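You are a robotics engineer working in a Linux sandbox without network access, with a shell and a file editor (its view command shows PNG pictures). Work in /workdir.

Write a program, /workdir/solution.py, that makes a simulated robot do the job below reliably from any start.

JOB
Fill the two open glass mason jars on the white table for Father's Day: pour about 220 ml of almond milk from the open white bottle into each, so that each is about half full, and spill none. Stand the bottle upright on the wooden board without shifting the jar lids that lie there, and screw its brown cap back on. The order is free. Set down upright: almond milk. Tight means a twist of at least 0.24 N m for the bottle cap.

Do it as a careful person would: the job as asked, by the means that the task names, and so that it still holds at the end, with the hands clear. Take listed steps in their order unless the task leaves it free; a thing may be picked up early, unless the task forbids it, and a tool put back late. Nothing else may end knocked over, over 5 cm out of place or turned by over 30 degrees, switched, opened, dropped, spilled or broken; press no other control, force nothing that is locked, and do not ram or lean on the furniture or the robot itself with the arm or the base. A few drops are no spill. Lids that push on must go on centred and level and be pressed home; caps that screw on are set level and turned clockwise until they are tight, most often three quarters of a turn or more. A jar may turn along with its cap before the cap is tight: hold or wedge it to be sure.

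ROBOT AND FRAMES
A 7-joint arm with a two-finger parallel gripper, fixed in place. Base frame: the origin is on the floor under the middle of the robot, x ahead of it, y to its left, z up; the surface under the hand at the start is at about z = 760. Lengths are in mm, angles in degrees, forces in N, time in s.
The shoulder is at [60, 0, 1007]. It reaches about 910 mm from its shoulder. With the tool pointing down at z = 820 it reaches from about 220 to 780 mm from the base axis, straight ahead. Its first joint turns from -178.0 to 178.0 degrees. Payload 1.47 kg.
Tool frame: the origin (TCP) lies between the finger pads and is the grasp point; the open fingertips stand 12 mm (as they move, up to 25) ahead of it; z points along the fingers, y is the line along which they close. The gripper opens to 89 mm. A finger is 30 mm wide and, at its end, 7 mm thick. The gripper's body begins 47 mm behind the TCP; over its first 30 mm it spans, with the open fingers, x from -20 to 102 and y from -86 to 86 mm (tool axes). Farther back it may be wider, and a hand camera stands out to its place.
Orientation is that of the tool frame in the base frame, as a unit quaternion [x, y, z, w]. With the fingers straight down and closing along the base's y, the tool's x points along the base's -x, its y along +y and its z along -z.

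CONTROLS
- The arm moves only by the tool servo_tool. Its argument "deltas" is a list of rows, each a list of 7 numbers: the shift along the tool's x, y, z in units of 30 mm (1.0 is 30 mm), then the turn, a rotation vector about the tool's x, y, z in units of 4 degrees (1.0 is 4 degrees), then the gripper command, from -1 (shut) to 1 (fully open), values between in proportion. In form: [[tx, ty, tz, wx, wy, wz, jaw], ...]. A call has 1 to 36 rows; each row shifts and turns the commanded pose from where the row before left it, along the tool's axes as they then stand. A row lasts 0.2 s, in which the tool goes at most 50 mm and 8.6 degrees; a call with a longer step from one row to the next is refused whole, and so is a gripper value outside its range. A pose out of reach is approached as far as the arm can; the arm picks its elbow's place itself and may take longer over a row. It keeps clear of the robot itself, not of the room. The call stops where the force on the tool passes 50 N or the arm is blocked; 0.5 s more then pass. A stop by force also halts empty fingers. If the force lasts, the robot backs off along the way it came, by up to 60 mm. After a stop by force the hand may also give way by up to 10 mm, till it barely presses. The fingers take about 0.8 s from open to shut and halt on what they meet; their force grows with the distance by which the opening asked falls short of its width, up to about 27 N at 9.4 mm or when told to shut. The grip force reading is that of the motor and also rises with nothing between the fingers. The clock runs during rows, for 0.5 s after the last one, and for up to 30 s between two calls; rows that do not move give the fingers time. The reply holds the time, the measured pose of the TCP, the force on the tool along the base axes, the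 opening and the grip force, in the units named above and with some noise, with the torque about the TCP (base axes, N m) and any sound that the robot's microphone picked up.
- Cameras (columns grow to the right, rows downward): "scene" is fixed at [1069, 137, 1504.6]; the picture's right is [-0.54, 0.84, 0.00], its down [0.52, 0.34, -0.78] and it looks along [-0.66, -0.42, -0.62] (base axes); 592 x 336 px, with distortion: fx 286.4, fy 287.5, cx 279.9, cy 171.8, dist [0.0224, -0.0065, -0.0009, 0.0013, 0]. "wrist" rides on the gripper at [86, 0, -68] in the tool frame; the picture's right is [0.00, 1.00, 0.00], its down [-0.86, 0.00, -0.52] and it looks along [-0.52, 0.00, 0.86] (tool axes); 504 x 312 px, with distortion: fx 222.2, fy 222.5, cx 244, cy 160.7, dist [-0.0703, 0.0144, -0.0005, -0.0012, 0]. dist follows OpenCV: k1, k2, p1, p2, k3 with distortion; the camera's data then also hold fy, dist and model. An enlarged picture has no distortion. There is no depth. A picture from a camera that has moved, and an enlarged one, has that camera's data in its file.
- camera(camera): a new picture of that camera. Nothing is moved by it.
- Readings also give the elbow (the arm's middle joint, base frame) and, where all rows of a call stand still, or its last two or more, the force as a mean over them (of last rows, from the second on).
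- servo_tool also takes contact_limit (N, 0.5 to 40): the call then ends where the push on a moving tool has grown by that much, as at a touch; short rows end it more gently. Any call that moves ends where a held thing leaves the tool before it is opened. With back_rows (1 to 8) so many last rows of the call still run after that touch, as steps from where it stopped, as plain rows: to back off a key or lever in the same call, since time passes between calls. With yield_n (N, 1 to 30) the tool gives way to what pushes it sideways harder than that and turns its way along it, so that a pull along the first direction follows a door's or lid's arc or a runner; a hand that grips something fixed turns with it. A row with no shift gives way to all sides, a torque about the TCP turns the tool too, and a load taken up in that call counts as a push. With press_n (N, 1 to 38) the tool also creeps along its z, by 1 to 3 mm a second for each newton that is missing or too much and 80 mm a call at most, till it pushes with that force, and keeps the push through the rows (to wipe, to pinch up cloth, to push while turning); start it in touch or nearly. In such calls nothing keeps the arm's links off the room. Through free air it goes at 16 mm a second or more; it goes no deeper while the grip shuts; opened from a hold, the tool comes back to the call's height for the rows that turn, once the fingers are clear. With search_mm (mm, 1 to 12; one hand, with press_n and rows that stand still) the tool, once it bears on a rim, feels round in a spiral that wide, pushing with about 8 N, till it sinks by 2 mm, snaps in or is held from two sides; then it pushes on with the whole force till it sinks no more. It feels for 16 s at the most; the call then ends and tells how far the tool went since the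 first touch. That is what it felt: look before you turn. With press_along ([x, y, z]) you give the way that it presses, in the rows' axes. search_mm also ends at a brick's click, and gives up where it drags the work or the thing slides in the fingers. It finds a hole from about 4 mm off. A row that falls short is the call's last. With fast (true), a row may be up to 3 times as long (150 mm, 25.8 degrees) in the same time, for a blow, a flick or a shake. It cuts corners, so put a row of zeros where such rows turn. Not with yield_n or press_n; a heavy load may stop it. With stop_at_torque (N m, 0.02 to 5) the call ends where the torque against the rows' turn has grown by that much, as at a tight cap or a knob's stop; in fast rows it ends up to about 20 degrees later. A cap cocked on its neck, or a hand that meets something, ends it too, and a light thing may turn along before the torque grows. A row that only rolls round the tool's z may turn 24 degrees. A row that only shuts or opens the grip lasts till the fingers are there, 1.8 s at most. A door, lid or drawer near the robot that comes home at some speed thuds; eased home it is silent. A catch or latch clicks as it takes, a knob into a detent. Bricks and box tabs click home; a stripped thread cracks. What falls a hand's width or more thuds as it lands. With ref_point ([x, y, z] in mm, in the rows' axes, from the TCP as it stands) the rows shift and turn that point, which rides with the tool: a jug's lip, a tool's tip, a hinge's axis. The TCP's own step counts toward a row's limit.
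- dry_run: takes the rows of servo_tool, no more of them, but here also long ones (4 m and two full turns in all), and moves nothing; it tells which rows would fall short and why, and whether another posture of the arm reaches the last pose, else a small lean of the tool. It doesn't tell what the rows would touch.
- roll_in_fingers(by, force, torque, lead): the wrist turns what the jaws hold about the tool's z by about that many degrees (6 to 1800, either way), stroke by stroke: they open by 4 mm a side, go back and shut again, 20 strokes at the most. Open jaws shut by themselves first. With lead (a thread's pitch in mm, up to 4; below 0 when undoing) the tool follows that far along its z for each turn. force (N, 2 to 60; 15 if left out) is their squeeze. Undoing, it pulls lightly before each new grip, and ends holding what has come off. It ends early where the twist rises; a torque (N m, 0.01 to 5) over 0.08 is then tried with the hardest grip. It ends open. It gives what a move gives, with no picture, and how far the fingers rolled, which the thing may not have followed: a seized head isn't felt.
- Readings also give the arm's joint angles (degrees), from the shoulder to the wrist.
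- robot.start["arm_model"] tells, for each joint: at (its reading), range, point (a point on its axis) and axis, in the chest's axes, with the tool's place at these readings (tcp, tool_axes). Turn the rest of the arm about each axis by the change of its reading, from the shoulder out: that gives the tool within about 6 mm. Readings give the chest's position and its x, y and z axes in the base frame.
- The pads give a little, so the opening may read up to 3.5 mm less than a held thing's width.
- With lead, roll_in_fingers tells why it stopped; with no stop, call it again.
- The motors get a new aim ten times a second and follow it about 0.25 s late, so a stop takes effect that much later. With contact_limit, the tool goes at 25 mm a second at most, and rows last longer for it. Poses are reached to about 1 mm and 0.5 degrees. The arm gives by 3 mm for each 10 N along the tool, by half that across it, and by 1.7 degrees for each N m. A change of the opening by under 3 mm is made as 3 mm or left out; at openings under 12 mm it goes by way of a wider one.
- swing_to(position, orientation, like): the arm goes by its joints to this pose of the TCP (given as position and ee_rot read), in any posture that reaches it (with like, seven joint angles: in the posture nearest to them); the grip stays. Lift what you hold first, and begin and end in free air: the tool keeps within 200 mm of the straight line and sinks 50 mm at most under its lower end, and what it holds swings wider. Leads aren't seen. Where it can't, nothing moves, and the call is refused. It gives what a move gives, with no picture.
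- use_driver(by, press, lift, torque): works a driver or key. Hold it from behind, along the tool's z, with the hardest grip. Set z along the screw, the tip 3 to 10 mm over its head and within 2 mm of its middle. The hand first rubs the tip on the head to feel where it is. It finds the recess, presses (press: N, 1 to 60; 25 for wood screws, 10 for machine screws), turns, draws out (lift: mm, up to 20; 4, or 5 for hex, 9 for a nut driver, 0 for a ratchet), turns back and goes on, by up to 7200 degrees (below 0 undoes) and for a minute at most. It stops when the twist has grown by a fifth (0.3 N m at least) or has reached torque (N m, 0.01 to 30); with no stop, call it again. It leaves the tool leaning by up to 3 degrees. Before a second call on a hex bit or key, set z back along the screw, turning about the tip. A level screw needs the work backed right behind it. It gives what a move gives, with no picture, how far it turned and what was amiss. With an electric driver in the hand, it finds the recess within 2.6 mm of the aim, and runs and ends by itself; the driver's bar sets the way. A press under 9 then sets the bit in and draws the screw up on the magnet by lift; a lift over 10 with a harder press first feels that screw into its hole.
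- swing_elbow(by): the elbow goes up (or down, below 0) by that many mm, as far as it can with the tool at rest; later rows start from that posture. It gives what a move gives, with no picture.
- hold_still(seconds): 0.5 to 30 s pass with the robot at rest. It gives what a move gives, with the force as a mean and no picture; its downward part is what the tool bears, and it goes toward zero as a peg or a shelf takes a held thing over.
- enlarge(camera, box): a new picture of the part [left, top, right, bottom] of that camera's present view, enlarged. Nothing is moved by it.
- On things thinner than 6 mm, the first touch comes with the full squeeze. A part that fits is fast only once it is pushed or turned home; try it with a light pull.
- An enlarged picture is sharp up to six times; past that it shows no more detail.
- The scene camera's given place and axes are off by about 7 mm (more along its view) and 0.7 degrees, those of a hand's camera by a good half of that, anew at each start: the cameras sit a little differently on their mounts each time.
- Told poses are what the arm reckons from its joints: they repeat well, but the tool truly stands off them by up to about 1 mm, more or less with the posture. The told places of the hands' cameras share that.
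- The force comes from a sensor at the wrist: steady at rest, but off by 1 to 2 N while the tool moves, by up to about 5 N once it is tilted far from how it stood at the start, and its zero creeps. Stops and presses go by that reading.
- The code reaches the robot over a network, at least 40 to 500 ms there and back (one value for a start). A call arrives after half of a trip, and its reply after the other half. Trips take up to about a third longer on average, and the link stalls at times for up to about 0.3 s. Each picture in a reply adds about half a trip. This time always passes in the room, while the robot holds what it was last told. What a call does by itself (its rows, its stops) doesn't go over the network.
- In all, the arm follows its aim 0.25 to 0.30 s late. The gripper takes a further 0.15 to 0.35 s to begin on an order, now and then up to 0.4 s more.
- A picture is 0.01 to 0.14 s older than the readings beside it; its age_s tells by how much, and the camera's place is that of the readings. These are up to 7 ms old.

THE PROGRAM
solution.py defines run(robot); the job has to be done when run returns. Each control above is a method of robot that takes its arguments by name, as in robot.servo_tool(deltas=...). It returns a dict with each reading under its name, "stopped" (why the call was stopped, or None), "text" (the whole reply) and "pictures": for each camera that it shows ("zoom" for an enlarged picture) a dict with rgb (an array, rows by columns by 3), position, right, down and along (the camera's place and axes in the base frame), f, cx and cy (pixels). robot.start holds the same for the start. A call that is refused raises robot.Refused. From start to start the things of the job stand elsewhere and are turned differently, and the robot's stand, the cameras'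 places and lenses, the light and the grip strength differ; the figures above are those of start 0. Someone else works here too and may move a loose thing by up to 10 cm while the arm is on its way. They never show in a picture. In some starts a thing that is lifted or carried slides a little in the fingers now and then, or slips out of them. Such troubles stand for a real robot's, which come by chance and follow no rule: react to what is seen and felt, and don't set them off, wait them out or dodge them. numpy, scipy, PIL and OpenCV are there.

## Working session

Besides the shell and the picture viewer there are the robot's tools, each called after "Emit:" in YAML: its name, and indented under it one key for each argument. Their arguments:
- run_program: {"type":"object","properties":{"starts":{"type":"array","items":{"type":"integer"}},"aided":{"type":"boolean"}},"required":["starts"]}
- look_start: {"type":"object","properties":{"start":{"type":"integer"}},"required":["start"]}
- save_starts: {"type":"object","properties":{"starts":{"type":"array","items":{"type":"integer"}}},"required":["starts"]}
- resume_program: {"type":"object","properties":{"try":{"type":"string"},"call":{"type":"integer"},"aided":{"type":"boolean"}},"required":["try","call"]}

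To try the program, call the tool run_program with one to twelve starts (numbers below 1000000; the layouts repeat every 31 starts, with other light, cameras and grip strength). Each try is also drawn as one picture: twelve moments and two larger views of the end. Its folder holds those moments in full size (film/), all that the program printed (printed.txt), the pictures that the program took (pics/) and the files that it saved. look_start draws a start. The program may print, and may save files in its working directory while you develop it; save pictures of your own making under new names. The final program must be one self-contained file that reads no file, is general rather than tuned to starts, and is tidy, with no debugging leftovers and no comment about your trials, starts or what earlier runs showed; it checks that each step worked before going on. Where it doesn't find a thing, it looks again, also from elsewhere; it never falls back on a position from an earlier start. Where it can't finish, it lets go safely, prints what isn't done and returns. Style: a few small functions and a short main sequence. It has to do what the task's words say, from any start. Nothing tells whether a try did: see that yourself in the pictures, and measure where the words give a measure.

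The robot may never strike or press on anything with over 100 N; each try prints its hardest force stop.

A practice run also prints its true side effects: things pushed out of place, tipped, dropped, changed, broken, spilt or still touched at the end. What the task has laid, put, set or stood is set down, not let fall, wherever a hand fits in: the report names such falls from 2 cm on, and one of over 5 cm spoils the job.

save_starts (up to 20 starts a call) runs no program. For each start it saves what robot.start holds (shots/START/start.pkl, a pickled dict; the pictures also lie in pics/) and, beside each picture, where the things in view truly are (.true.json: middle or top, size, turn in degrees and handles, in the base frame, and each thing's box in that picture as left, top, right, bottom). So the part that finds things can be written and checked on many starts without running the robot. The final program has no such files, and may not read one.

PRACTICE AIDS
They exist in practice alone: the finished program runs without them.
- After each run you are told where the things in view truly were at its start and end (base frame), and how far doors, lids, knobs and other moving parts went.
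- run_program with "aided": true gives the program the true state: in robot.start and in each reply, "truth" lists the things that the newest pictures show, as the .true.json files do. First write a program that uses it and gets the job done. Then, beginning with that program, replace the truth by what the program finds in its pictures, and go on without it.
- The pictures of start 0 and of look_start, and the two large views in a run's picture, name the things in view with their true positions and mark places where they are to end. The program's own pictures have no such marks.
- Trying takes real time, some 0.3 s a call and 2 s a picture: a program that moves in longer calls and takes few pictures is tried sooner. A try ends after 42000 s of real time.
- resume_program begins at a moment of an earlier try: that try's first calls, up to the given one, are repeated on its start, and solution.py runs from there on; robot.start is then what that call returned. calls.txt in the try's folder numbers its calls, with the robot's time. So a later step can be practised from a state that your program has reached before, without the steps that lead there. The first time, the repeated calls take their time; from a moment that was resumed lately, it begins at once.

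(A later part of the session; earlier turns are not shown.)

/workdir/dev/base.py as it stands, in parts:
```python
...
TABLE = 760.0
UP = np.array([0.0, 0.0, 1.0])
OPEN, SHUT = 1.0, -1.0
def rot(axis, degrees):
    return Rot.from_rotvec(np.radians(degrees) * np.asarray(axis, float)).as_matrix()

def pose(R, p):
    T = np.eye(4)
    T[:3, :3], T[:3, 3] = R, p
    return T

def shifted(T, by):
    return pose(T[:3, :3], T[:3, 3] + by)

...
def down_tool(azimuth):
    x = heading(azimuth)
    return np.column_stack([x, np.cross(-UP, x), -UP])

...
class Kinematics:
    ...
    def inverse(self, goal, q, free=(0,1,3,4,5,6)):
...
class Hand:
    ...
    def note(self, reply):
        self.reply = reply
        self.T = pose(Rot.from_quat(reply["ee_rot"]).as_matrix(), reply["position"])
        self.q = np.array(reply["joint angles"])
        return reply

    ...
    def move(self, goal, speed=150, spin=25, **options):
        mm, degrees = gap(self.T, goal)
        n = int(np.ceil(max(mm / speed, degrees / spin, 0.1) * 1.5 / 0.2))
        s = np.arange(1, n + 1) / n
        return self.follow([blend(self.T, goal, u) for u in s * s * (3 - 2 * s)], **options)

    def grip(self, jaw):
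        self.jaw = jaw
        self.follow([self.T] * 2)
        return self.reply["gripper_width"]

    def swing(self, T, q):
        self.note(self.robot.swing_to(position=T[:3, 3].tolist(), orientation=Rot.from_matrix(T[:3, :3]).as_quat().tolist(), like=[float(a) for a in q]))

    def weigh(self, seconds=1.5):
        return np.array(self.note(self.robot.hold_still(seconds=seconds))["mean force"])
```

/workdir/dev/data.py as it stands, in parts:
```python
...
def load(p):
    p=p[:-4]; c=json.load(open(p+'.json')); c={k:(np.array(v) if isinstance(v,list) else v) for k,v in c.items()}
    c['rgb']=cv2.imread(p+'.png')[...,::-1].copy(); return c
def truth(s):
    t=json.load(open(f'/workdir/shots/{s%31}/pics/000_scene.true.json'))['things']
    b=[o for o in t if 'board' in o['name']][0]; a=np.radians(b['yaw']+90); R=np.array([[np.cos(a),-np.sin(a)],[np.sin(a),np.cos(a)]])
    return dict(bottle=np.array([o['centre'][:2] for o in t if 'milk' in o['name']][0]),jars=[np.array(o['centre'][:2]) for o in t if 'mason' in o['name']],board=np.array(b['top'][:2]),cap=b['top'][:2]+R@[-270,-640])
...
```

```bash
cd /workdir && ls . dev runs && cat runs/012_start0/printed.txt | head -50 && cat dev/base.py && cat dev/e0.py && cat dev/e5.py
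```

```text
.:
dev
last.py
lastp.py
mont.py
pics
prof.py
runs
shots
solution.py
start0
tab.py

dev:
base.py
c1.py
data.py
e0.py
e1.py
e2.py
e3.py
e4.py
e5.py
fit.py
reach.py
t1.py
t2.py
t3.py
t4.py
vis.py

runs:
003_start0
004_start0
005_start0
006_start0
007_start0
008_start0
009_start0
009_start1
009_start2
010_start10
010_start11
010_start12
010_start13
010_start14
010_start3
010_start4
010_start5
010_start6
010_start7
010_start8
010_start9
011_start15
011_start17
011_start18
011_start19
011_start22
011_start23
011_start24
011_start25
011_start26
011_start27
011_start30
012_start0
up 239.3 [ 149.5 -559.9  923.8] F [-0.49, -0.06, -0.27] M [0.04, -0.06, 0.01] w 44.4 q7 135.2 None []
open 240.9 [ 149.5 -559.9  923.8] F [-0.47, -0.06, -0.29] M [0.01, -0.08, 0.0] w 55.5 q7 135.2 None ['heard: thud']
back 244.5 [ 150.  -559.9  923.8] F [-0.8, 0.2, -0.1] M [-0.01, -0.12, -0.01] w 55.5 q7 -151.3 None []
shut 246.3 [ 149.5 -560.1  924.3] F [-0.63, -0.01, -0.23] M [0.03, -0.11, -0.01] w 0.0 q7 -151.2 None []
[([31.0, -486.0, 803.0], 58.0), ([202.0, -576.0, 768.0], 31.0)]
843.9 -0.5 0.0 -140.6 None [([31.0, -486.0, 803.0], 58.0), ([202.0, -576.0, 768.0], 31.0)]
810.3 3.7 -0.01 -129.5 None 
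809.5 24.8 0.07 -118.3 None 
808.6 25.2 -0.04 -107.0 None [([35.0, -483.0, 806.0], 56.0), ([202.0, -576.0, 768.0], 31.0)]
800.4 14.4 -0.45 -99.2 stopped in row 5: the force on the tool passed its limit at 50 N (the readings are from after the stop); the commanded pose is now the measured one 
stop 257.2 [ 152.6 -561.8  800.4] F [4.2, 2.6, 14.4] M [0.73, 0.18, -0.45] w 0.0 q7 -99.2 stopped in row 5: the force on the tool passed its limit at 50 N (the readings are from after the stop); the commanded pose is now the measured one ['stops so far: 1, the hardest at 50 N', 'stopped in row 5: the force on the tool passed its limit at 50 N (the readings are from after the stop); the commanded pose is now the measured one']
import numpy as np
import cv2
from scipy.spatial.transform import Rotation as Rot
from scipy.optimize import least_squares, minimize
from scipy import ndimage

TABLE = 760.0
UP = np.array([0.0, 0.0, 1.0])
OPEN, SHUT = 1.0, -1.0

def rot(axis, degrees):
    return Rot.from_rotvec(np.radians(degrees) * np.asarray(axis, float)).as_matrix()

def pose(R, p):
    T = np.eye(4)
    T[:3, :3], T[:3, 3] = R, p
    return T

def shifted(T, by):
    return pose(T[:3, :3], T[:3, 3] + by)

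def heading(degrees):
    return np.array([np.cos(np.radians(degrees)), np.sin(np.radians(degrees)), 0.0])

def level_tool(azimuth):
    z = heading(azimuth)
    return np.column_stack([UP, np.cross(z, UP), z])

def down_tool(azimuth):
    x = heading(azimuth)
    return np.column_stack([x, np.cross(-UP, x), -UP])

def gap(A, B):
    return (np.linalg.norm(B[:3, 3] - A[:3, 3]), np.degrees(Rot.from_matrix(A[:3, :3].T @ B[:3, :3]).magnitude()))

def blend(A, B, s):
    turn = Rot.from_matrix(A[:3, :3].T @ B[:3, :3]).as_rotvec()
    return pose(A[:3, :3] @ Rot.from_rotvec(s * turn).as_matrix(), (1 - s) * A[:3, 3] + s * B[:3, 3])

class Kinematics:
    def __init__(self, start):
        model = start["arm_model"]
        self.at = np.array(model["at"])
        self.low, self.high = np.array(model["range"]).T
        self.points = np.array(model["point"]) + start["chest position"]
        self.axes = np.array(model["axis"])
        self.axes /= np.linalg.norm(self.axes, axis=1, keepdims=True)
        self.tool = pose(Rot.from_quat(start["ee_rot"]).as_matrix(), np.add(model["tcp"], start["chest position"]))

    def forward(self, q):
        turns = Rot.from_rotvec(np.radians(q - self.at)[:, None] * self.axes).as_matrix()
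        T, points, axes = np.eye(4), [], []
        for R, point, axis in zip(turns, self.points, self.axes):
            points.append(T[:3, :3] @ point + T[:3, 3])
            axes.append(T[:3, :3] @ axis)
            T = T @ pose(R, point - R @ point)
        return T @ self.tool, np.array(points), np.array(axes)

    def inverse(self, goal, q, free=(0,1,3,4,5,6)):
        q = np.array(q, float); free=list(free)
        for _ in range(40):
            T, points, axes = self.forward(q)
            error = np.r_[(goal[:3, 3] - T[:3, 3]) / 300, Rot.from_matrix(goal[:3, :3] @ T[:3, :3].T).as_rotvec()]
            if np.abs(error).max() < 1e-3:
                return q
            J = np.vstack([np.cross(axes, T[:3, 3] - points).T / 300, axes.T])[:, free]
            step = np.degrees(J.T @ np.linalg.solve(J @ J.T + 1e-3 * np.eye(6), error))
            q[free] += step * min(1, 25 / np.abs(step).max())
            q = np.clip(q, self.low, self.high)
        return None

class Hand:
    def __init__(self, robot):
        self.robot, self.jaw = robot, OPEN
        self.kin = Kinematics(robot.start)
        self.note(robot.start)

    def note(self, reply):
        self.reply = reply
        self.T = pose(Rot.from_quat(reply["ee_rot"]).as_matrix(), reply["position"])
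        self.q = np.array(reply["joint angles"])
        return reply

    def rows(self, poses):
        rows, before = [], self.T
        for T in poses:
            step = np.linalg.inv(before) @ T
            turn = np.degrees(Rot.from_matrix(step[:3, :3]).as_rotvec())
            rows.append([*map(float, step[:3, 3] / 30), *map(float, turn / 4), float(self.jaw)])
            before = T
        return rows

    def follow(self, poses, **options):
        for i in range(0, len(poses), 36):
            self.note(self.robot.servo_tool(deltas=self.rows(poses[i:i + 36]), **options))
            if self.reply["stopped"]:
                break
        return self.reply["stopped"]

    def move(self, goal, speed=150, spin=25, **options):
        mm, degrees = gap(self.T, goal)
        n = int(np.ceil(max(mm / speed, degrees / spin, 0.1) * 1.5 / 0.2))
        s = np.arange(1, n + 1) / n
        return self.follow([blend(self.T, goal, u) for u in s * s * (3 - 2 * s)], **options)

    def grip(self, jaw):
        self.jaw = jaw
        self.follow([self.T] * 2)
        return self.reply["gripper_width"]

    def swing(self, T, q):
        self.note(self.robot.swing_to(position=T[:3, 3].tolist(), orientation=Rot.from_matrix(T[:3, :3]).as_quat().tolist(), like=[float(a) for a in q]))

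    def weigh(self, seconds=1.5):
        return np.array(self.note(self.robot.hold_still(seconds=seconds))["mean force"])
np.set_printoptions(precision=2,suppress=True,linewidth=200)
BOTTLE=np.array([[0,38],[8,43],[130,43],[165,36],[202,19],[222,19]],float)
GH=100
def lip_height(tilt,back):
    z=np.arange(0,223,2.0); r=np.interp(z,*BOTTLE.T)
    s,c=np.sin(np.radians(tilt)),np.cos(np.radians(tilt))
    h=-back+(z-222)*s+(r-19)*c; v=(z-222)*c-(r-19)*s
    floor=np.where(h>-50,122+10,np.where(h>-60,110,30))
    return max((floor-v).max(),140)
def pour_pose(jar,az,tilt,back=8):
    R=level_tool(az)@rot(UP,tilt)
    lip=np.r_[jar,TABLE+lip_height(tilt,back)]-back*heading(az-90)
    return pose(R,lip-R@[222-GH,19,0])
def zoom(robot,P,half=110):
    c=robot.start['pictures']['scene']; d=np.array(P)-c['position']; z=d@c['along']
    u,v=d@c['right']/z*c['f']+c['cx'],d@c['down']/z*c['f']+c['cy']; h=half*c['f']/z
    return robot.enlarge(camera='scene',box=[int(u-h),int(v-h),int(u+h),int(v+h)])
def say(H,tag):
    r=H.reply; print(tag,r['time_s'],H.T[:3,3],'F',r.get('mean force',r['force']),'M',r['moment'],'w',r['gripper_width'],'q7',H.q[6],r['stopped'],[l for l in r['text'].split('\n') if l.split(':')[0] not in ('time_s','position','ee_rot','force','mean force','moment','gripper_width','grip_force','joint angles','elbow','chest position','chest axes',"joints allow a turn about the tool's z of")])
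def yaws(robot):
    t=robot.camera(camera='scene')['truth']; return [(o['centre'],o['yaw']) for o in t if 'milk' in o['name'] or o['name']=='bottle cap']
def run(robot):
    H=Hand(robot); H.jaw=SHUT
    robot.start['pictures']=robot.camera(camera='scene')['pictures']
    H.move(shifted(H.T,UP*5),speed=10); H.weigh(); say(H,'up')
    H.grip(2*56/89-1); say(H,'open')
    T=H.T.copy()
    H.follow([T@pose(rot(UP,-20*(i+1)),[0,0,0]) for i in range(15)]); say(H,'back')
    H.grip(SHUT); say(H,'shut'); print(yaws(robot))
    for i in range(26):
        rows=[[0,0,0,0,0,0,-1]]*(10 if i==0 else 0)+[[0,0,0,0,0,0.75,-1]]*4+[[0,0,0,0,0,0,-1]]*2
        H.note(robot.servo_tool(deltas=rows,press_n=25,stop_at_torque=0.4)); r=H.reply; print(H.T[2,3],r['force'][2],r['moment'][2],H.q[6],r['stopped'],yaws(robot) if i%3==0 or r['moment'][2]>.1 else '')
        if H.reply['stopped']: say(H,'stop'); break
```

```bash
cd /workdir && cat dev/e4.py && cat dev/vis.py && cat dev/data.py && tail -30 runs/008_start0/calls.txt
```

```text
def say(H,tag):
    r=H.reply; print(tag,r['time_s'],H.T[:3,3],'F',r.get('mean force',r['force']),'M',r['moment'],'w',r['gripper_width'],'q7',H.q[6],r['stopped'],[l for l in r['text'].split('\n') if l.split(':')[0] not in ('time_s','position','ee_rot','force','mean force','moment','gripper_width','grip_force','joint angles','elbow','chest position','chest axes',"joints allow a turn about the tool's z of")])
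def run(robot):
    H=Hand(robot); H.jaw=SHUT
    robot.start['pictures']=robot.camera(camera='scene')['pictures']
    jar=np.array([334,-551.]); rad=lambda p: np.degrees(np.arctan2(p[1],p[0]-60)); az=rad(jar)+70
    T=pour_pose(jar,az,30); H.move(T,speed=60,spin=20)
    H.move(pose(level_tool(az),[*T[:2,3],TABLE+GH+160]),speed=100)
    b=np.array([150,-560.]); az=rad(b)+55; G=pose(level_tool(az),np.r_[b,TABLE+GH])
    H.move(shifted(G,160*UP)); H.move(shifted(G,12*UP)); H.weigh(); say(H,'above')
    H.move(shifted(G,-8*UP),speed=6,contact_limit=3); say(H,'down'); H.weigh(); say(H,'rest')
    H.grip(OPEN); say(H,'open')
    H.move(shifted(G,90*UP),speed=40); H.move(shifted(G,90*UP-70*heading(az))); H.move(shifted(G,260*UP-70*heading(az)))
    print(robot.camera(camera='scene')['truth'][0])
    cap=np.array([85,-438.]); az=rad(cap)+180
    C=pose(down_tool(az),np.r_[cap,TABLE+25])
    P=shifted(C,300*UP); q=H.kin.inverse(P,[rad(cap),0,0,90,0,90,170]); 
    az=rad(cap)+90; C=pose(down_tool(az),np.r_[cap,TABLE+25]); P=shifted(C,300*UP); q=H.kin.inverse(P,[rad(cap),0,0,90,0,90,-90]); print(q)
    H.swing(P,q); say(H,'swung'); print(H.q)
    H.move(shifted(C,60*UP)); print(H.grip(2*56/89-1))
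    H.move(shifted(C,-15*UP),speed=20,contact_limit=3); say(H,'table')
    H.move(C); H.grip(SHUT); say(H,'cap'); robot.camera(camera='wrist')
    H.move(shifted(C,280*UP)); robot.camera(camera='wrist')
    N=pose(down_tool(rad(b)+150),np.r_[b,TABLE+222+25])
    H.move(shifted(N,30*UP)); H.move(shifted(N,8*UP)); H.weigh(); say(H,'over'); robot.camera(camera='wrist'); zoom(robot,[*b,980],70)
    H.move(shifted(N,-18*UP),speed=6,contact_limit=5); say(H,'touch'); H.weigh(); say(H,'rest'); zoom(robot,[*b,980],70)
    for i in range(10):
        rows=[[0,0,0,0,0,0,-1]]*(10 if i==0 else 1)+[[0,0,0,0,0,1.5,-1]]*5
        H.note(robot.servo_tool(deltas=rows,press_n=20,stop_at_torque=0.35)); say(H,'turn')
        if H.reply['stopped']: break
    zoom(robot,[*b,900],130)
    print(robot.camera(camera='scene')['truth'])
from scipy.signal import fftconvolve
SHOULDER = np.array([60.0, 0.0])
WRIST_CAMERA = np.array([86.0, 0.0, -68.0])
CAMERA_AXES = np.array([[0, 1, 0], [-0.855, 0, -0.519], [-0.519, 0, 0.855]])
FINGER_OUTLINE = np.array([[8, 44.4, 12], [0, 44.4, 12], [-8, 44.4, 12], [-15, 44.4, 6], [-15, 44.4, 0], [-15, 44.4, -6],
                           [15, 48, 12], [15, 51.4, 7], [15, 51.4, 2]])

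class View:
    """A picture with its camera; mount is the camera's offset in its own axes."""

    def __init__(self, picture, mount=np.zeros(3)):
        self.picture = picture
        self.rgb = picture["rgb"].astype(np.float32)
        self.axes = np.array([picture["right"], picture["down"], picture["along"]])
        self.origin = picture["position"] + mount @ self.axes
        self.hidden = np.zeros(self.rgb.shape[:2], np.float32)

    def pixel(self, local):
        c = self.picture
        depth = np.maximum(local[..., 2], 1.0)
        x, y = np.clip(local[..., 0] / depth, -2, 2), np.clip(local[..., 1] / depth, -2, 2)
        k1, k2, p1, p2, k3 = c.get("dist", np.zeros(5))
        r2 = x * x + y * y
        gain = 1 + r2 * (k1 + r2 * (k2 + r2 * k3))
        u = x * gain + 2 * p1 * x * y + p2 * (r2 + 2 * x * x)
        v = y * gain + 2 * p2 * x * y + p1 * (r2 + 2 * y * y)
        return (c["cx"] + c["f"] * u).astype(np.float32), (c["cy"] + c.get("fy", c["f"]) * v).astype(np.float32)

    def project(self, points):
        return self.pixel((points - self.origin) @ self.axes.T)

    def on_plane(self, image, grid, z):
        u, v = self.project(np.dstack([grid, np.full(grid.shape[:2], z)]))
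        seen = cv2.remap(self.hidden, u, v, cv2.INTER_LINEAR, borderValue=1.0) == 0
        return cv2.remap(image, u, v, cv2.INTER_CUBIC, borderMode=cv2.BORDER_REPLICATE), seen

def make_grid(centre, half, step):
    ticks = np.arange(-half, half + step / 2, step)
    return np.dstack(np.meshgrid(centre[0] + ticks, centre[1] + ticks))

def ring_kernel(radius, width, step):
    offsets = make_grid((0, 0), step * np.ceil((radius + 2 * width) / step), step) @ [1, 1j]
    weight = np.exp(-((np.abs(offsets) - radius) / width) ** 2)
    return weight / weight.sum(), np.angle(offsets)

def merged(views, grid, z, measure):
    total, weights = 0, 1e-9
    for view in views:
        value, seen = measure(view)
        weight = seen * ((view.origin[2] - z) ** 2 / ((view.origin[2] - z) ** 2 + ((grid - view.origin[:2]) ** 2).sum(2))) ** 2
        total, weights = total + weight * value, weights + weight
    return total / weights

def edge_field(views, grid, z):
    def measure(view):
        gray, seen = view.on_plane(np.log(view.rgb.mean(2) + 20), grid, z)
        gy, gx = np.gradient(cv2.GaussianBlur(gray, (0, 0), 0.6))
        slope = gx + 1j * gy
        noise = NK * np.median(np.abs(slope[seen])) if seen.any() else 0
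        return slope ** 2 / (np.abs(slope) ** 2 + noise ** 2 + 1e-9), seen
    return merged(views, grid, z, measure)

NK=2.5
def ring_score(views, grid, rings, width):
    sectors = 0
    for z, radius in rings:
        field = edge_field(views, grid, z)
        weight, angle = ring_kernel(radius, width, grid[0, 1, 0] - grid[0, 0, 0])
        parts = [weight * np.maximum(np.cos(angle - k * np.pi / 4) - 0.7, 0) for k in range(8)]
        sectors = sectors + np.array([fftconvolve(field, w / w.sum() * np.exp(-2j * angle), "same").real for w in parts])
    return np.sort(sectors, axis=0)[:5].mean(0) / len(rings)

def finger_mask(views):
    brightest = np.max([v.rgb.mean(2) for v in views], axis=0)
    fine = cv2.resize(brightest, None, fx=4, fy=4, interpolation=cv2.INTER_CUBIC)
    return fine < 0.58 * np.median(brightest[170:230])

def camera_mount(view, dark, outline=None):
    outline = FINGER_OUTLINE if outline is None else outline
    edge = (ndimage.distance_transform_edt(~dark) - ndimage.distance_transform_edt(dark)) / 4
    local = (np.vstack([outline, outline * [1, -1, 1]]) - WRIST_CAMERA) @ CAMERA_AXES.T
    def misfit(mount):
        u, v = view.pixel(local - mount)
        return ndimage.map_coordinates(edge, [4.0 * v + 1.5, 4.0 * u + 1.5], order=1, mode="nearest")
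    guesses = np.array(np.meshgrid(*[np.arange(-8, 9, 2.0)] * 3)).reshape(3, -1).T
    guess = min(guesses, key=lambda m: np.minimum(np.abs(misfit(m)), 4).sum())
    fit = least_squares(lambda m: misfit(m - 20), guess + 20, loss="soft_l1", f_scale=0.5, diff_step=0.005)
    return fit.x - 20, fit.fun

def peak(score, grid):
    i, j = np.unravel_index(np.argmax(score), score.shape)
    near = np.maximum(score - 0.8 * score[i, j], 0) * (np.linalg.norm(grid - grid[i, j], axis=2) < 5 * (grid[0, 1, 0] - grid[0, 0, 0]))
    return (grid * near[..., None]).sum((0, 1)) / near.sum(), score[i, j]

JAR_RINGS = [(882, 31.3), (882, 31.3), (866, 28.3), (855, 36.5)]

def brownness(view):
    gray = view.rgb.mean(2)
    white = np.median(view.rgb[gray > np.percentile(gray, 80)], axis=0)
    r, g, b = np.moveaxis((view.rgb + 4) / white, 2, 0)
    return (np.clip((np.log(r / b) - 0.35) / 0.35, 0, 1) * (r > g) * (g > b * 0.9)).astype(np.float32)

def brown_map(views, grid, z):
    return merged(views, grid, z, lambda v: v.on_plane(brownness(v), grid, z))

def cap_score(views, grid):
    brown = brown_map(views, grid, 772)
    inside, around = (fftconvolve(brown, ring_kernel(*ring, grid[0, 1, 0] - grid[0, 0, 0])[0], "same") for ring in ((0,14), (42,7)))
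    return inside - 2 * around

def band_score(views, grid):
    def measure(view):
        toward = view.origin[:2] - grid
        toward /= np.linalg.norm(toward, axis=2, keepdims=True) + 1e-6
        aside = toward[..., ::-1] * [1, -1]
        brown = brownness(view)
        band = [view.on_plane(brown, grid + 43 * (np.cos(a) * toward + np.sin(a) * aside), 785) for a in np.radians([-50, -25, 0, 25, 50])]
        plain = [view.on_plane(brown, grid + offset, z)[0] for offset, z in ((70 * toward, 760), (70 * aside, 785), (-70 * aside, 785), (43 * toward, 880))]
        return np.mean([b[0] for b in band], 0) - np.max(plain, 0), band[2][1]
    return merged(views, grid, 785, measure)
import glob,json,re,numpy as np,cv2
def load(p):
    p=p[:-4]; c=json.load(open(p+'.json')); c={k:(np.array(v) if isinstance(v,list) else v) for k,v in c.items()}
    c['rgb']=cv2.imread(p+'.png')[...,::-1].copy(); return c
def truth(s):
    t=json.load(open(f'/workdir/shots/{s%31}/pics/000_scene.true.json'))['things']
    b=[o for o in t if 'board' in o['name']][0]; a=np.radians(b['yaw']+90); R=np.array([[np.cos(a),-np.sin(a)],[np.sin(a),np.cos(a)]])
    return dict(bottle=np.array([o['centre'][:2] for o in t if 'milk' in o['name']][0]),jars=[np.array(o['centre'][:2]) for o in t if 'mason' in o['name']],board=np.array(b['top'][:2]),cap=b['top'][:2]+R@[-270,-640])
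def sets():
    for d in sorted(glob.glob('/workdir/runs/009_*')+glob.glob('/workdir/runs/01[01]_*')):
        s=int(d.split('start')[1]); f=sorted(glob.glob(d+'/pics/*wrist.png'))[1:]
        yield s,[load(x) for x in f[:6]],[load(x) for x in sorted(glob.glob(d+'/pics/*zoom.png'))],truth(s)
95 182.0 s camera
96 184.7 s swing_to
97 187.7 s servo_tool
98 189.2 s servo_tool
99 194.6 s servo_tool
100 195.4 s servo_tool
101 197.3 s servo_tool
102 197.4 s camera
103 200.8 s servo_tool
104 200.9 s camera
105 205.5 s servo_tool
106 206.5 s servo_tool
107 208.6 s hold_still
108 208.7 s camera
109 208.7 s enlarge
110 212.6 s servo_tool
111 214.7 s hold_still
112 214.8 s enlarge
113 218.9 s servo_tool
114 220.7 s servo_tool
115 222.9 s servo_tool
116 224.7 s servo_tool
117 226.5 s servo_tool
118 228.3 s servo_tool
119 230.1 s servo_tool
120 231.9 s servo_tool
121 233.7 s servo_tool
122 235.5 s servo_tool
123 235.7 s enlarge
124 235.8 s camera
```

```bash
cd /workdir && ls runs/012_start0 runs/012_start0/* && tail -22 runs/012_start0/calls.txt && tail -16 runs/008_start0/printed.txt | cut -c1-260
```

```text
runs/012_start0/calls.txt
runs/012_start0/film.png
runs/012_start0/printed.txt
runs/012_start0/solution.py

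runs/012_start0:
calls.txt
film
film.png
pics
printed.txt
solution.py

runs/012_start0/film:
00_155s.png
01_163s.png
02_173s.png
03_193s.png
04_204s.png
05_217s.png
06_230s.png
07_236s.png
08_236s.png
09_250s.png
10_256s.png
11_257s.png

runs/012_start0/pics:
158_scene.json
158_scene.png
159_scene.json
159_scene.png
165_scene.json
165_scene.png
167_scene.json
167_scene.png
171_scene.json
171_scene.png
117 226.0 s servo_tool
118 228.2 s servo_tool
119 230.0 s servo_tool
120 231.8 s servo_tool
121 233.6 s servo_tool
122 235.4 s servo_tool
123 235.6 s enlarge
124 235.7 s camera
125 235.8 s camera
126 237.2 s servo_tool
127 239.3 s hold_still
128 240.9 s servo_tool
129 244.5 s servo_tool
130 246.3 s servo_tool
131 246.4 s camera
132 250.2 s servo_tool
133 250.3 s camera
134 252.1 s servo_tool
135 253.9 s servo_tool
136 255.7 s servo_tool
137 255.8 s camera
138 257.2 s servo_tool
table 194.6 [  84.6 -437.5  782.1] F [-0.4, 0.5, 1.0] M [0.0, -0.06, -0.01] w 55.5 q7 -92.7 stopped in row 24: the force on the tool changed by as much as was asked; the commanded pose now lies on the row's line, as far along as the tool got ["stopped in row 2
cap 197.3 [  85.8 -437.7  785.4] F [-0.56, 0.09, -0.06] M [-0.03, -0.08, 0.0] w 44.7 q7 -92.2 None []
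over 208.6 [ 149.6 -560.  1015. ] F [-0.51, -0.1, -0.22] M [0.03, -0.07, -0.01] w 44.7 q7 -151.2 None []
touch 212.6 [ 149.8 -560.6 1007.6] F [-0.2, -0.2, 0.6] M [0.04, -0.05, -0.01] w 44.7 q7 -151.3 stopped in row 16: the force on the tool changed by as much as was asked; the commanded pose now lies on the row's line, as far along as the tool got ["stopped in ro
rest 214.7 [ 149.7 -560.7 1007.6] F [-0.4, -0.27, 0.19] M [0.03, -0.07, -0.01] w 44.7 q7 -151.3 None []
turn 218.9 [ 152.8 -563.1 1007.3] F [2.0, -0.1, 20.1] M [-0.13, -0.23, 0.03] w 44.7 q7 -122.3 None []
turn 220.7 [ 150.9 -563.8 1006.9] F [0.1, -2.4, 19.3] M [-0.15, -0.23, 0.02] w 44.7 q7 -93.4 None []
turn 222.9 [ 150.3 -561.7  993.8] F [-0.2, -1.6, 7.0] M [0.0, -0.07, 0.01] w 44.7 q7 -64.0 None []
turn 224.7 [ 150.4 -564.   993.3] F [0.6, -2.3, 19.7] M [0.18, -0.23, 0.04] w 44.7 q7 -35.2 None []
turn 226.5 [ 150.2 -564.4  992.8] F [0.5, -3.3, 19.4] M [-0.01, 0.02, 0.03] w 44.7 q7 -6.0 None []
turn 228.3 [ 150.4 -564.6  992.2] F [0.5, -2.9, 19.4] M [0.06, 0.09, 0.03] w 44.7 q7 23.1 None []
turn 230.1 [ 150.3 -564.4  992. ] F [0.6, -2.9, 21.1] M [0.17, 0.13, 0.04] w 44.7 q7 52.0 None []
turn 231.9 [ 150.2 -564.6  991.7] F [0.4, -3.6, 18.8] M [0.09, 0.08, 0.05] w 44.7 q7 80.5 None []
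turn 233.7 [ 150.4 -564.9  991.3] F [0.6, -3.6, 20.2] M [-0.11, -0.12, 0.03] w 44.7 q7 108.9 None []
turn 235.5 [ 150.3 -564.7  990.6] F [0.7, -2.4, 19.9] M [-0.15, 0.01, 0.01] w 44.7 q7 137.3 None []
[{'name': 'original almond milk bottle', 'centre': [151.0, -564.0, 871.0], 'size': [86.0, 86.0, 222.0], 'yaw': 22.0, 'tilt': 0, 'foot_top_z': [760.0, 982.0]}, {'name': 'mason jar', 'centre': [334.0, -551.0, 821.0], 'size': [76.0, 76.0, 122.0], 'yaw': -38.0, 't
```

View /workdir/runs/012_start0/film.png

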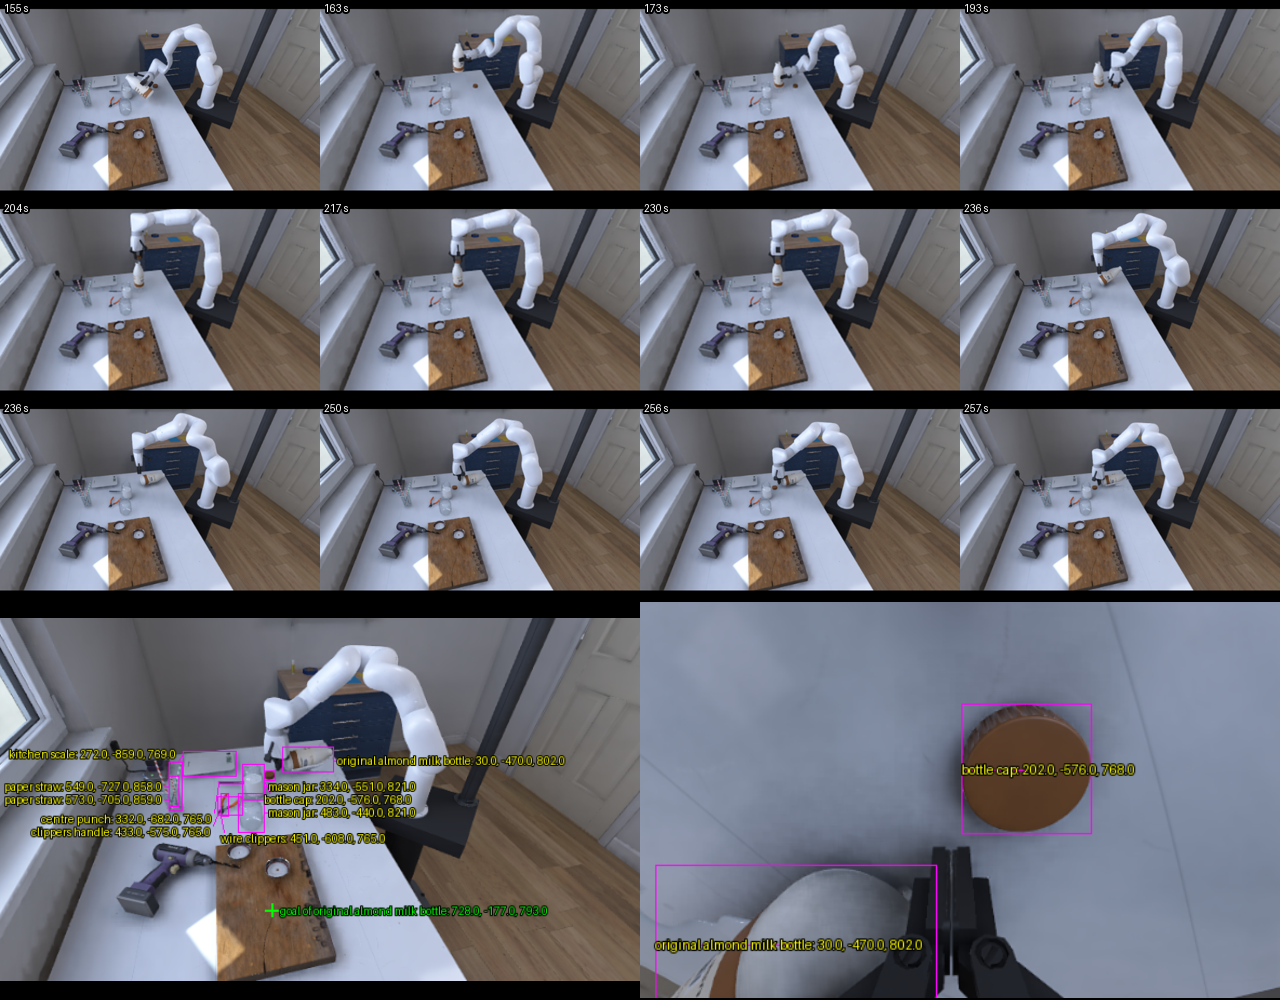

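```bash
cd /workdir && cat > /tmp/l.py <<'E'
import sys; sys.path.insert(0,'dev')
from data import *
for s in range(31):
    try:
        t=truth(s); f=lambda p:(int(np.hypot(p[0]-60,p[1])),int(np.degrees(np.arctan2(p[1],p[0]-60))))
        print(s,'bottle',f(t['bottle']),t['bottle'],'jars',[f(j) for j in t['jars']],'cap',f(t['cap']),t['cap'].round(),'board',f(t['board']))
    except Exception as e: print(s,e)
E
python3 /tmp/l.py; cat dev/c1.py; python3 -c "
import json;print(json.dumps(json.load(open('shots/0/pics/000_scene.true.json')))[:2500])"
```

```text
0 bottle (597, -80) [ 154. -590.] jars [(615, -63), (610, -46)] cap (439, -86) [  85. -439.] board (691, -14)
1 bottle (485, -36) [ 448. -292.] jars [(418, -22), (394, 1)] cap (360, -43) [ 320. -250.] board (658, 36)
2 bottle (708, -39) [ 607. -450.] jars [(610, -18), (535, -6)] cap (468, -39) [ 420. -300.] board (715, 28)
3 bottle (495, -32) [ 478. -267.] jars [(539, -16), (396, 2)] cap (360, -43) [ 320. -250.] board (658, 36)
4 bottle (446, -14) [ 493. -108.] jars [(529, 2), (390, 6)] cap (328, -37) [ 320. -200.] board (688, 39)
5 bottle (523, -35) [ 487. -303.] jars [(519, -7), (472, -23)] cap (360, -43) [ 320. -250.] board (658, 36)
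6 bottle (746, -84) [ 132. -743.] jars [(482, -65), (483, -48)] cap (407, -81) [ 121. -403.] board (717, -11)
7 bottle (609, -83) [ 124. -606.] jars [(608, -67), (546, -46)] cap (439, -86) [  85. -439.] board (691, -14)
8 bottle (538, -44) [ 446. -375.] jars [(517, -6), (473, 9)] cap (328, -37) [ 320. -200.] board (688, 39)
9 bottle (666, -90) [  57. -666.] jars [(464, -58), (639, -47)] cap (439, -86) [  85. -439.] board (691, -14)
10 bottle (778, -87) [  92. -778.] jars [(628, -63), (625, -46)] cap (439, -86) [  85. -439.] board (691, -14)
11 bottle (721, -88) [  79. -721.] jars [(494, -62), (455, -46)] cap (407, -81) [ 121. -403.] board (717, -11)
12 bottle (632, -77) [ 192. -619.] jars [(643, -43), (539, -42)] cap (407, -81) [ 121. -403.] board (717, -11)
13 bottle (687, -80) [ 179. -677.] jars [(655, -60), (583, -47)] cap (477, -82) [ 121. -474.] board (735, -16)
14 bottle (586, -47) [ 453. -436.] jars [(543, -16), (500, 3)] cap (360, -43) [ 320. -250.] board (658, 36)
15 bottle (625, -85) [ 111. -623.] jars [(542, -71), (457, -53)] cap (439, -86) [  85. -439.] board (691, -14)
16 bottle (465, -28) [ 470. -221.] jars [(534, -4), (442, 10)] cap (328, -37) [ 320. -200.] board (688, 39)
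17 bottle (699, -90) [  56. -699.] jars [(647, -76), (529, -61)] cap (473, -91) [  50. -474.] board (667, -18)
18 bottle (706, -91) [  47. -706.] jars [(598, -72), (501, -63)] cap (473, -91) [  50. -474.] board (667, -18)
19 bottle (723, -87) [  89. -723.] jars [(642, -78), (539, -54)] cap (477, -82) [ 121. -474.] board (735, -16)
20 bottle (730, -90) [  58. -730.] jars [(472, -65), (474, -47)] cap (439, -86) [  85. -439.] board (691, -14)
21 bottle (676, -86) [ 107. -675.] jars [(554, -67), (469, -41)] cap (407, -81) [ 121. -403.] board (717, -11)
22 bottle (740, -89) [  64. -740.] jars [(598, -76), (625, -53)] cap (509, -87) [  85. -509.] board (712, -20)
23 bottle (628, -40) [ 539. -407.] jars [(414, -26), (486, -9)] cap (396, -49) [ 320. -300.] board (629, 32)
24 bottle (777, -85) [ 115. -776.] jars [(669, -56), (643, -68)] cap (509, -87) [  85. -509.] board (712, -20)
25 bottle (697, -53) [ 477. -559.] jars [(491, -31), (451, -13)] cap (396, -49) [ 320. -300.] board (629, 32)
26 bottle (637, -53) [ 437. -514.] jars [(572, -3), (551, -28)] cap (396, -49) [ 320. -300.] board (629, 32)
27 bottle (613, -46) [ 481. -446.] jars [(480, -11), (425, -29)] cap (360, -43) [ 320. -250.] board (658, 36)
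28 bottle (743, -90) [  50. -743.] jars [(559, -67), (487, -57)] cap (473, -91) [  50. -474.] board (667, -18)
29 bottle (690, -86) [ 105. -689.] jars [(556, -67), (538, -55)] cap (473, -91) [  50. -474.] board (667, -18)
30 bottle (750, -91) [  42. -750.] jars [(528, -65), (629, -46)] cap (439, -86) [  85. -439.] board (691, -14)
import pickle
SH=np.array([60.,0])
def bearing(p): return np.degrees(np.arctan2(p[1]-SH[1],p[0]-SH[0]))
def down_at(b,r,z,j7): return pose(down_tool(b-j7),np.r_[SH+r*heading(b)[:2],z])
def zoom(robot,c,P,half):
    d=np.array(P)-c['position']; z=d@c['along']
    u,v=d@c['right']/z*c['f']+c['cx'],d@c['down']/z*c['f']+c['cy']; h=half*c['f']/z
    return robot.enlarge(camera='wrist',box=[int(u-h),int(v-h),int(u+h),int(v+h)])['pictures']['zoom']
def run(robot):
    H=Hand(robot); out=[]
    def shot(tag,P=None,half=0):
        r=robot.camera(camera='wrist'); c=r['pictures']['wrist']
        out.append(dict(tag=tag,pic=c,T=H.T.copy(),truth=r['truth'],q=H.q))
        if P is not None: out[-1]['zoom']=zoom(robot,c,P,half)
        for t in r['truth']:
            if 'centre' in t and (t['name'] in ('mason jar','bottle cap') or 'milk' in t['name']):
                k=(t['name'],tuple(t['centre']))
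                if k not in seen: seen.append(k)
    seen=[]
    T=down_at(-85,360,1200,-165); H.swing(T,H.kin.inverse(T,[-85,0,0,90,0,90,-165]))
    for b in (-85,-60,-35,-10,15,40):
        H.move(down_at(b,360,1200,-165),speed=200); shot('survey')
    for n,c in sorted(seen,key=lambda k:-bearing(k[1])):
        r=np.linalg.norm(np.array(c[:2])-SH); top={'mason jar':882,'bottle cap':777}.get(n,982)
        H.move(down_at(bearing(c),np.clip(r-40,300,540),1080,-165),speed=200); shot(n,[*c[:2],top],{882:85,777:60,982:55}[top])
    pickle.dump(out,open('look.pkl','wb'))
{"time_s": 0.0, "things": [{"name": "original almond milk bottle", "centre": [154.0, -590.0, 871.0], "size": [86.0, 86.0, 222.0], "yaw": 49.0, "tilt": 0, "foot_top_z": [760.0, 982.0], "box": [241, 96, 261, 146]}, {"name": "mason jar", "centre": [334.0, -551.0, 821.0], "size": [76.0, 76.0, 122.0], "yaw": -38.0, "tilt": 0, "foot_top_z": [760.0, 882.0], "box": [224, 135, 244, 167]}, {"name": "mason jar", "centre": [483.0, -440.0, 821.0], "size": [76.0, 76.0, 122.0], "yaw": -173.0, "tilt": 0, "foot_top_z": [760.0, 882.0], "box": [220, 162, 244, 198]}, {"name": "backing board", "top": [728.0, -177.0, 793.0], "size": [260.0, 220.0], "yaw": -135.0}, {"name": "bottle cap", "centre": [85.0, -438.0, 768.0], "size": [45.0, 45.0, 17.0], "yaw": -135.0, "tilt": 0, "foot_top_z": [760.0, 777.0], "box": [282, 138, 292, 147]}]}
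```

```bash
cd /workdir && cat > dev/e6.py <<'E'
def say(H,tag):
    r=H.reply; print(tag,r['time_s'],H.T[:3,3],'F',r.get('mean force',r['force']),'M',r['moment'],'w',r['gripper_width'],'q7',H.q[6],(r['stopped'] or '')[:60],[l for l in r['text'].split('\n') if l.startswith('heard')])
def tr(robot):
    t=robot.camera(camera='scene')['truth']; return [(o['centre'],o['yaw'],o['tilt']) for o in t if 'milk' in o['name'] or o['name']=='bottle cap']
def run(robot):
    H=Hand(robot); rad=lambda p: np.degrees(np.arctan2(p[1],p[0]-60))
    t=robot.start['truth']; b=np.array([o['centre'][:2] for o in t if 'milk' in o['name']][0]); bo=[o for o in t if 'board' in o['name']][0]
    cap=bo['top'][:2]+rot(UP,bo['yaw']+90)[:2,:2]@[-270,-640]
    C=pose(down_tool(rad(cap)+165),np.r_[cap,TABLE+25]); P=shifted(C,300*UP)
    H.swing(P,H.kin.inverse(P,[rad(cap),0,0,90,0,90,-165]))
    H.move(shifted(C,60*UP)); H.grip(2*56/89-1); H.move(C,speed=60); H.grip(SHUT); say(H,'cap')
    H.move(shifted(C,280*UP))
    N=pose(down_tool(rad(b)+165),np.r_[b,TABLE+222+25])
    H.move(shifted(N,50*UP)); H.move(shifted(N,6*UP)); H.weigh(); say(H,'over'); print(tr(robot))
    H.move(shifted(N,-18*UP),speed=6,contact_limit=4); say(H,'touch'); H.weigh(); say(H,'rest')
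    if H.T[2,3]>1001: return
    for stroke in range(3):
        for i in range(16):
            rows=[[0,0,0,0,0,0,-1]]*(6 if i==0 else 0)+[[0,0,0,0,0,1,-1]]*5+[[0,0,0,0,0,0,-1]]*2
            H.note(robot.servo_tool(deltas=rows,press_n=PRESS,stop_at_torque=0.4)); say(H,'turn'); 
            if i%2 or H.reply['moment'][2]>0.1: print(tr(robot))
            if H.reply['stopped'] or H.T[2,3]<980 or H.q[6]>150: break
        if H.reply['stopped'] or H.T[2,3]<980 or stroke==2: break
        H.move(shifted(H.T,UP*PRESS*0.3),speed=10); H.weigh(); say(H,'up')
        H.grip(2*56/89-1); T=H.T.copy(); H.move(T@pose(rot(UP,-150),[0,0,0]),spin=60);H.move(T@pose(rot(UP,-300),[0,0,0]),spin=60); H.grip(SHUT); say(H,'shut')
    H.move(shifted(H.T,UP*PRESS*0.3),speed=10); H.grip(OPEN); H.move(shifted(H.T,UP*60))
PRESS=12
E
cat dev/base.py dev/e0.py dev/e6.py > solution.py
```

```text
(no output)
```

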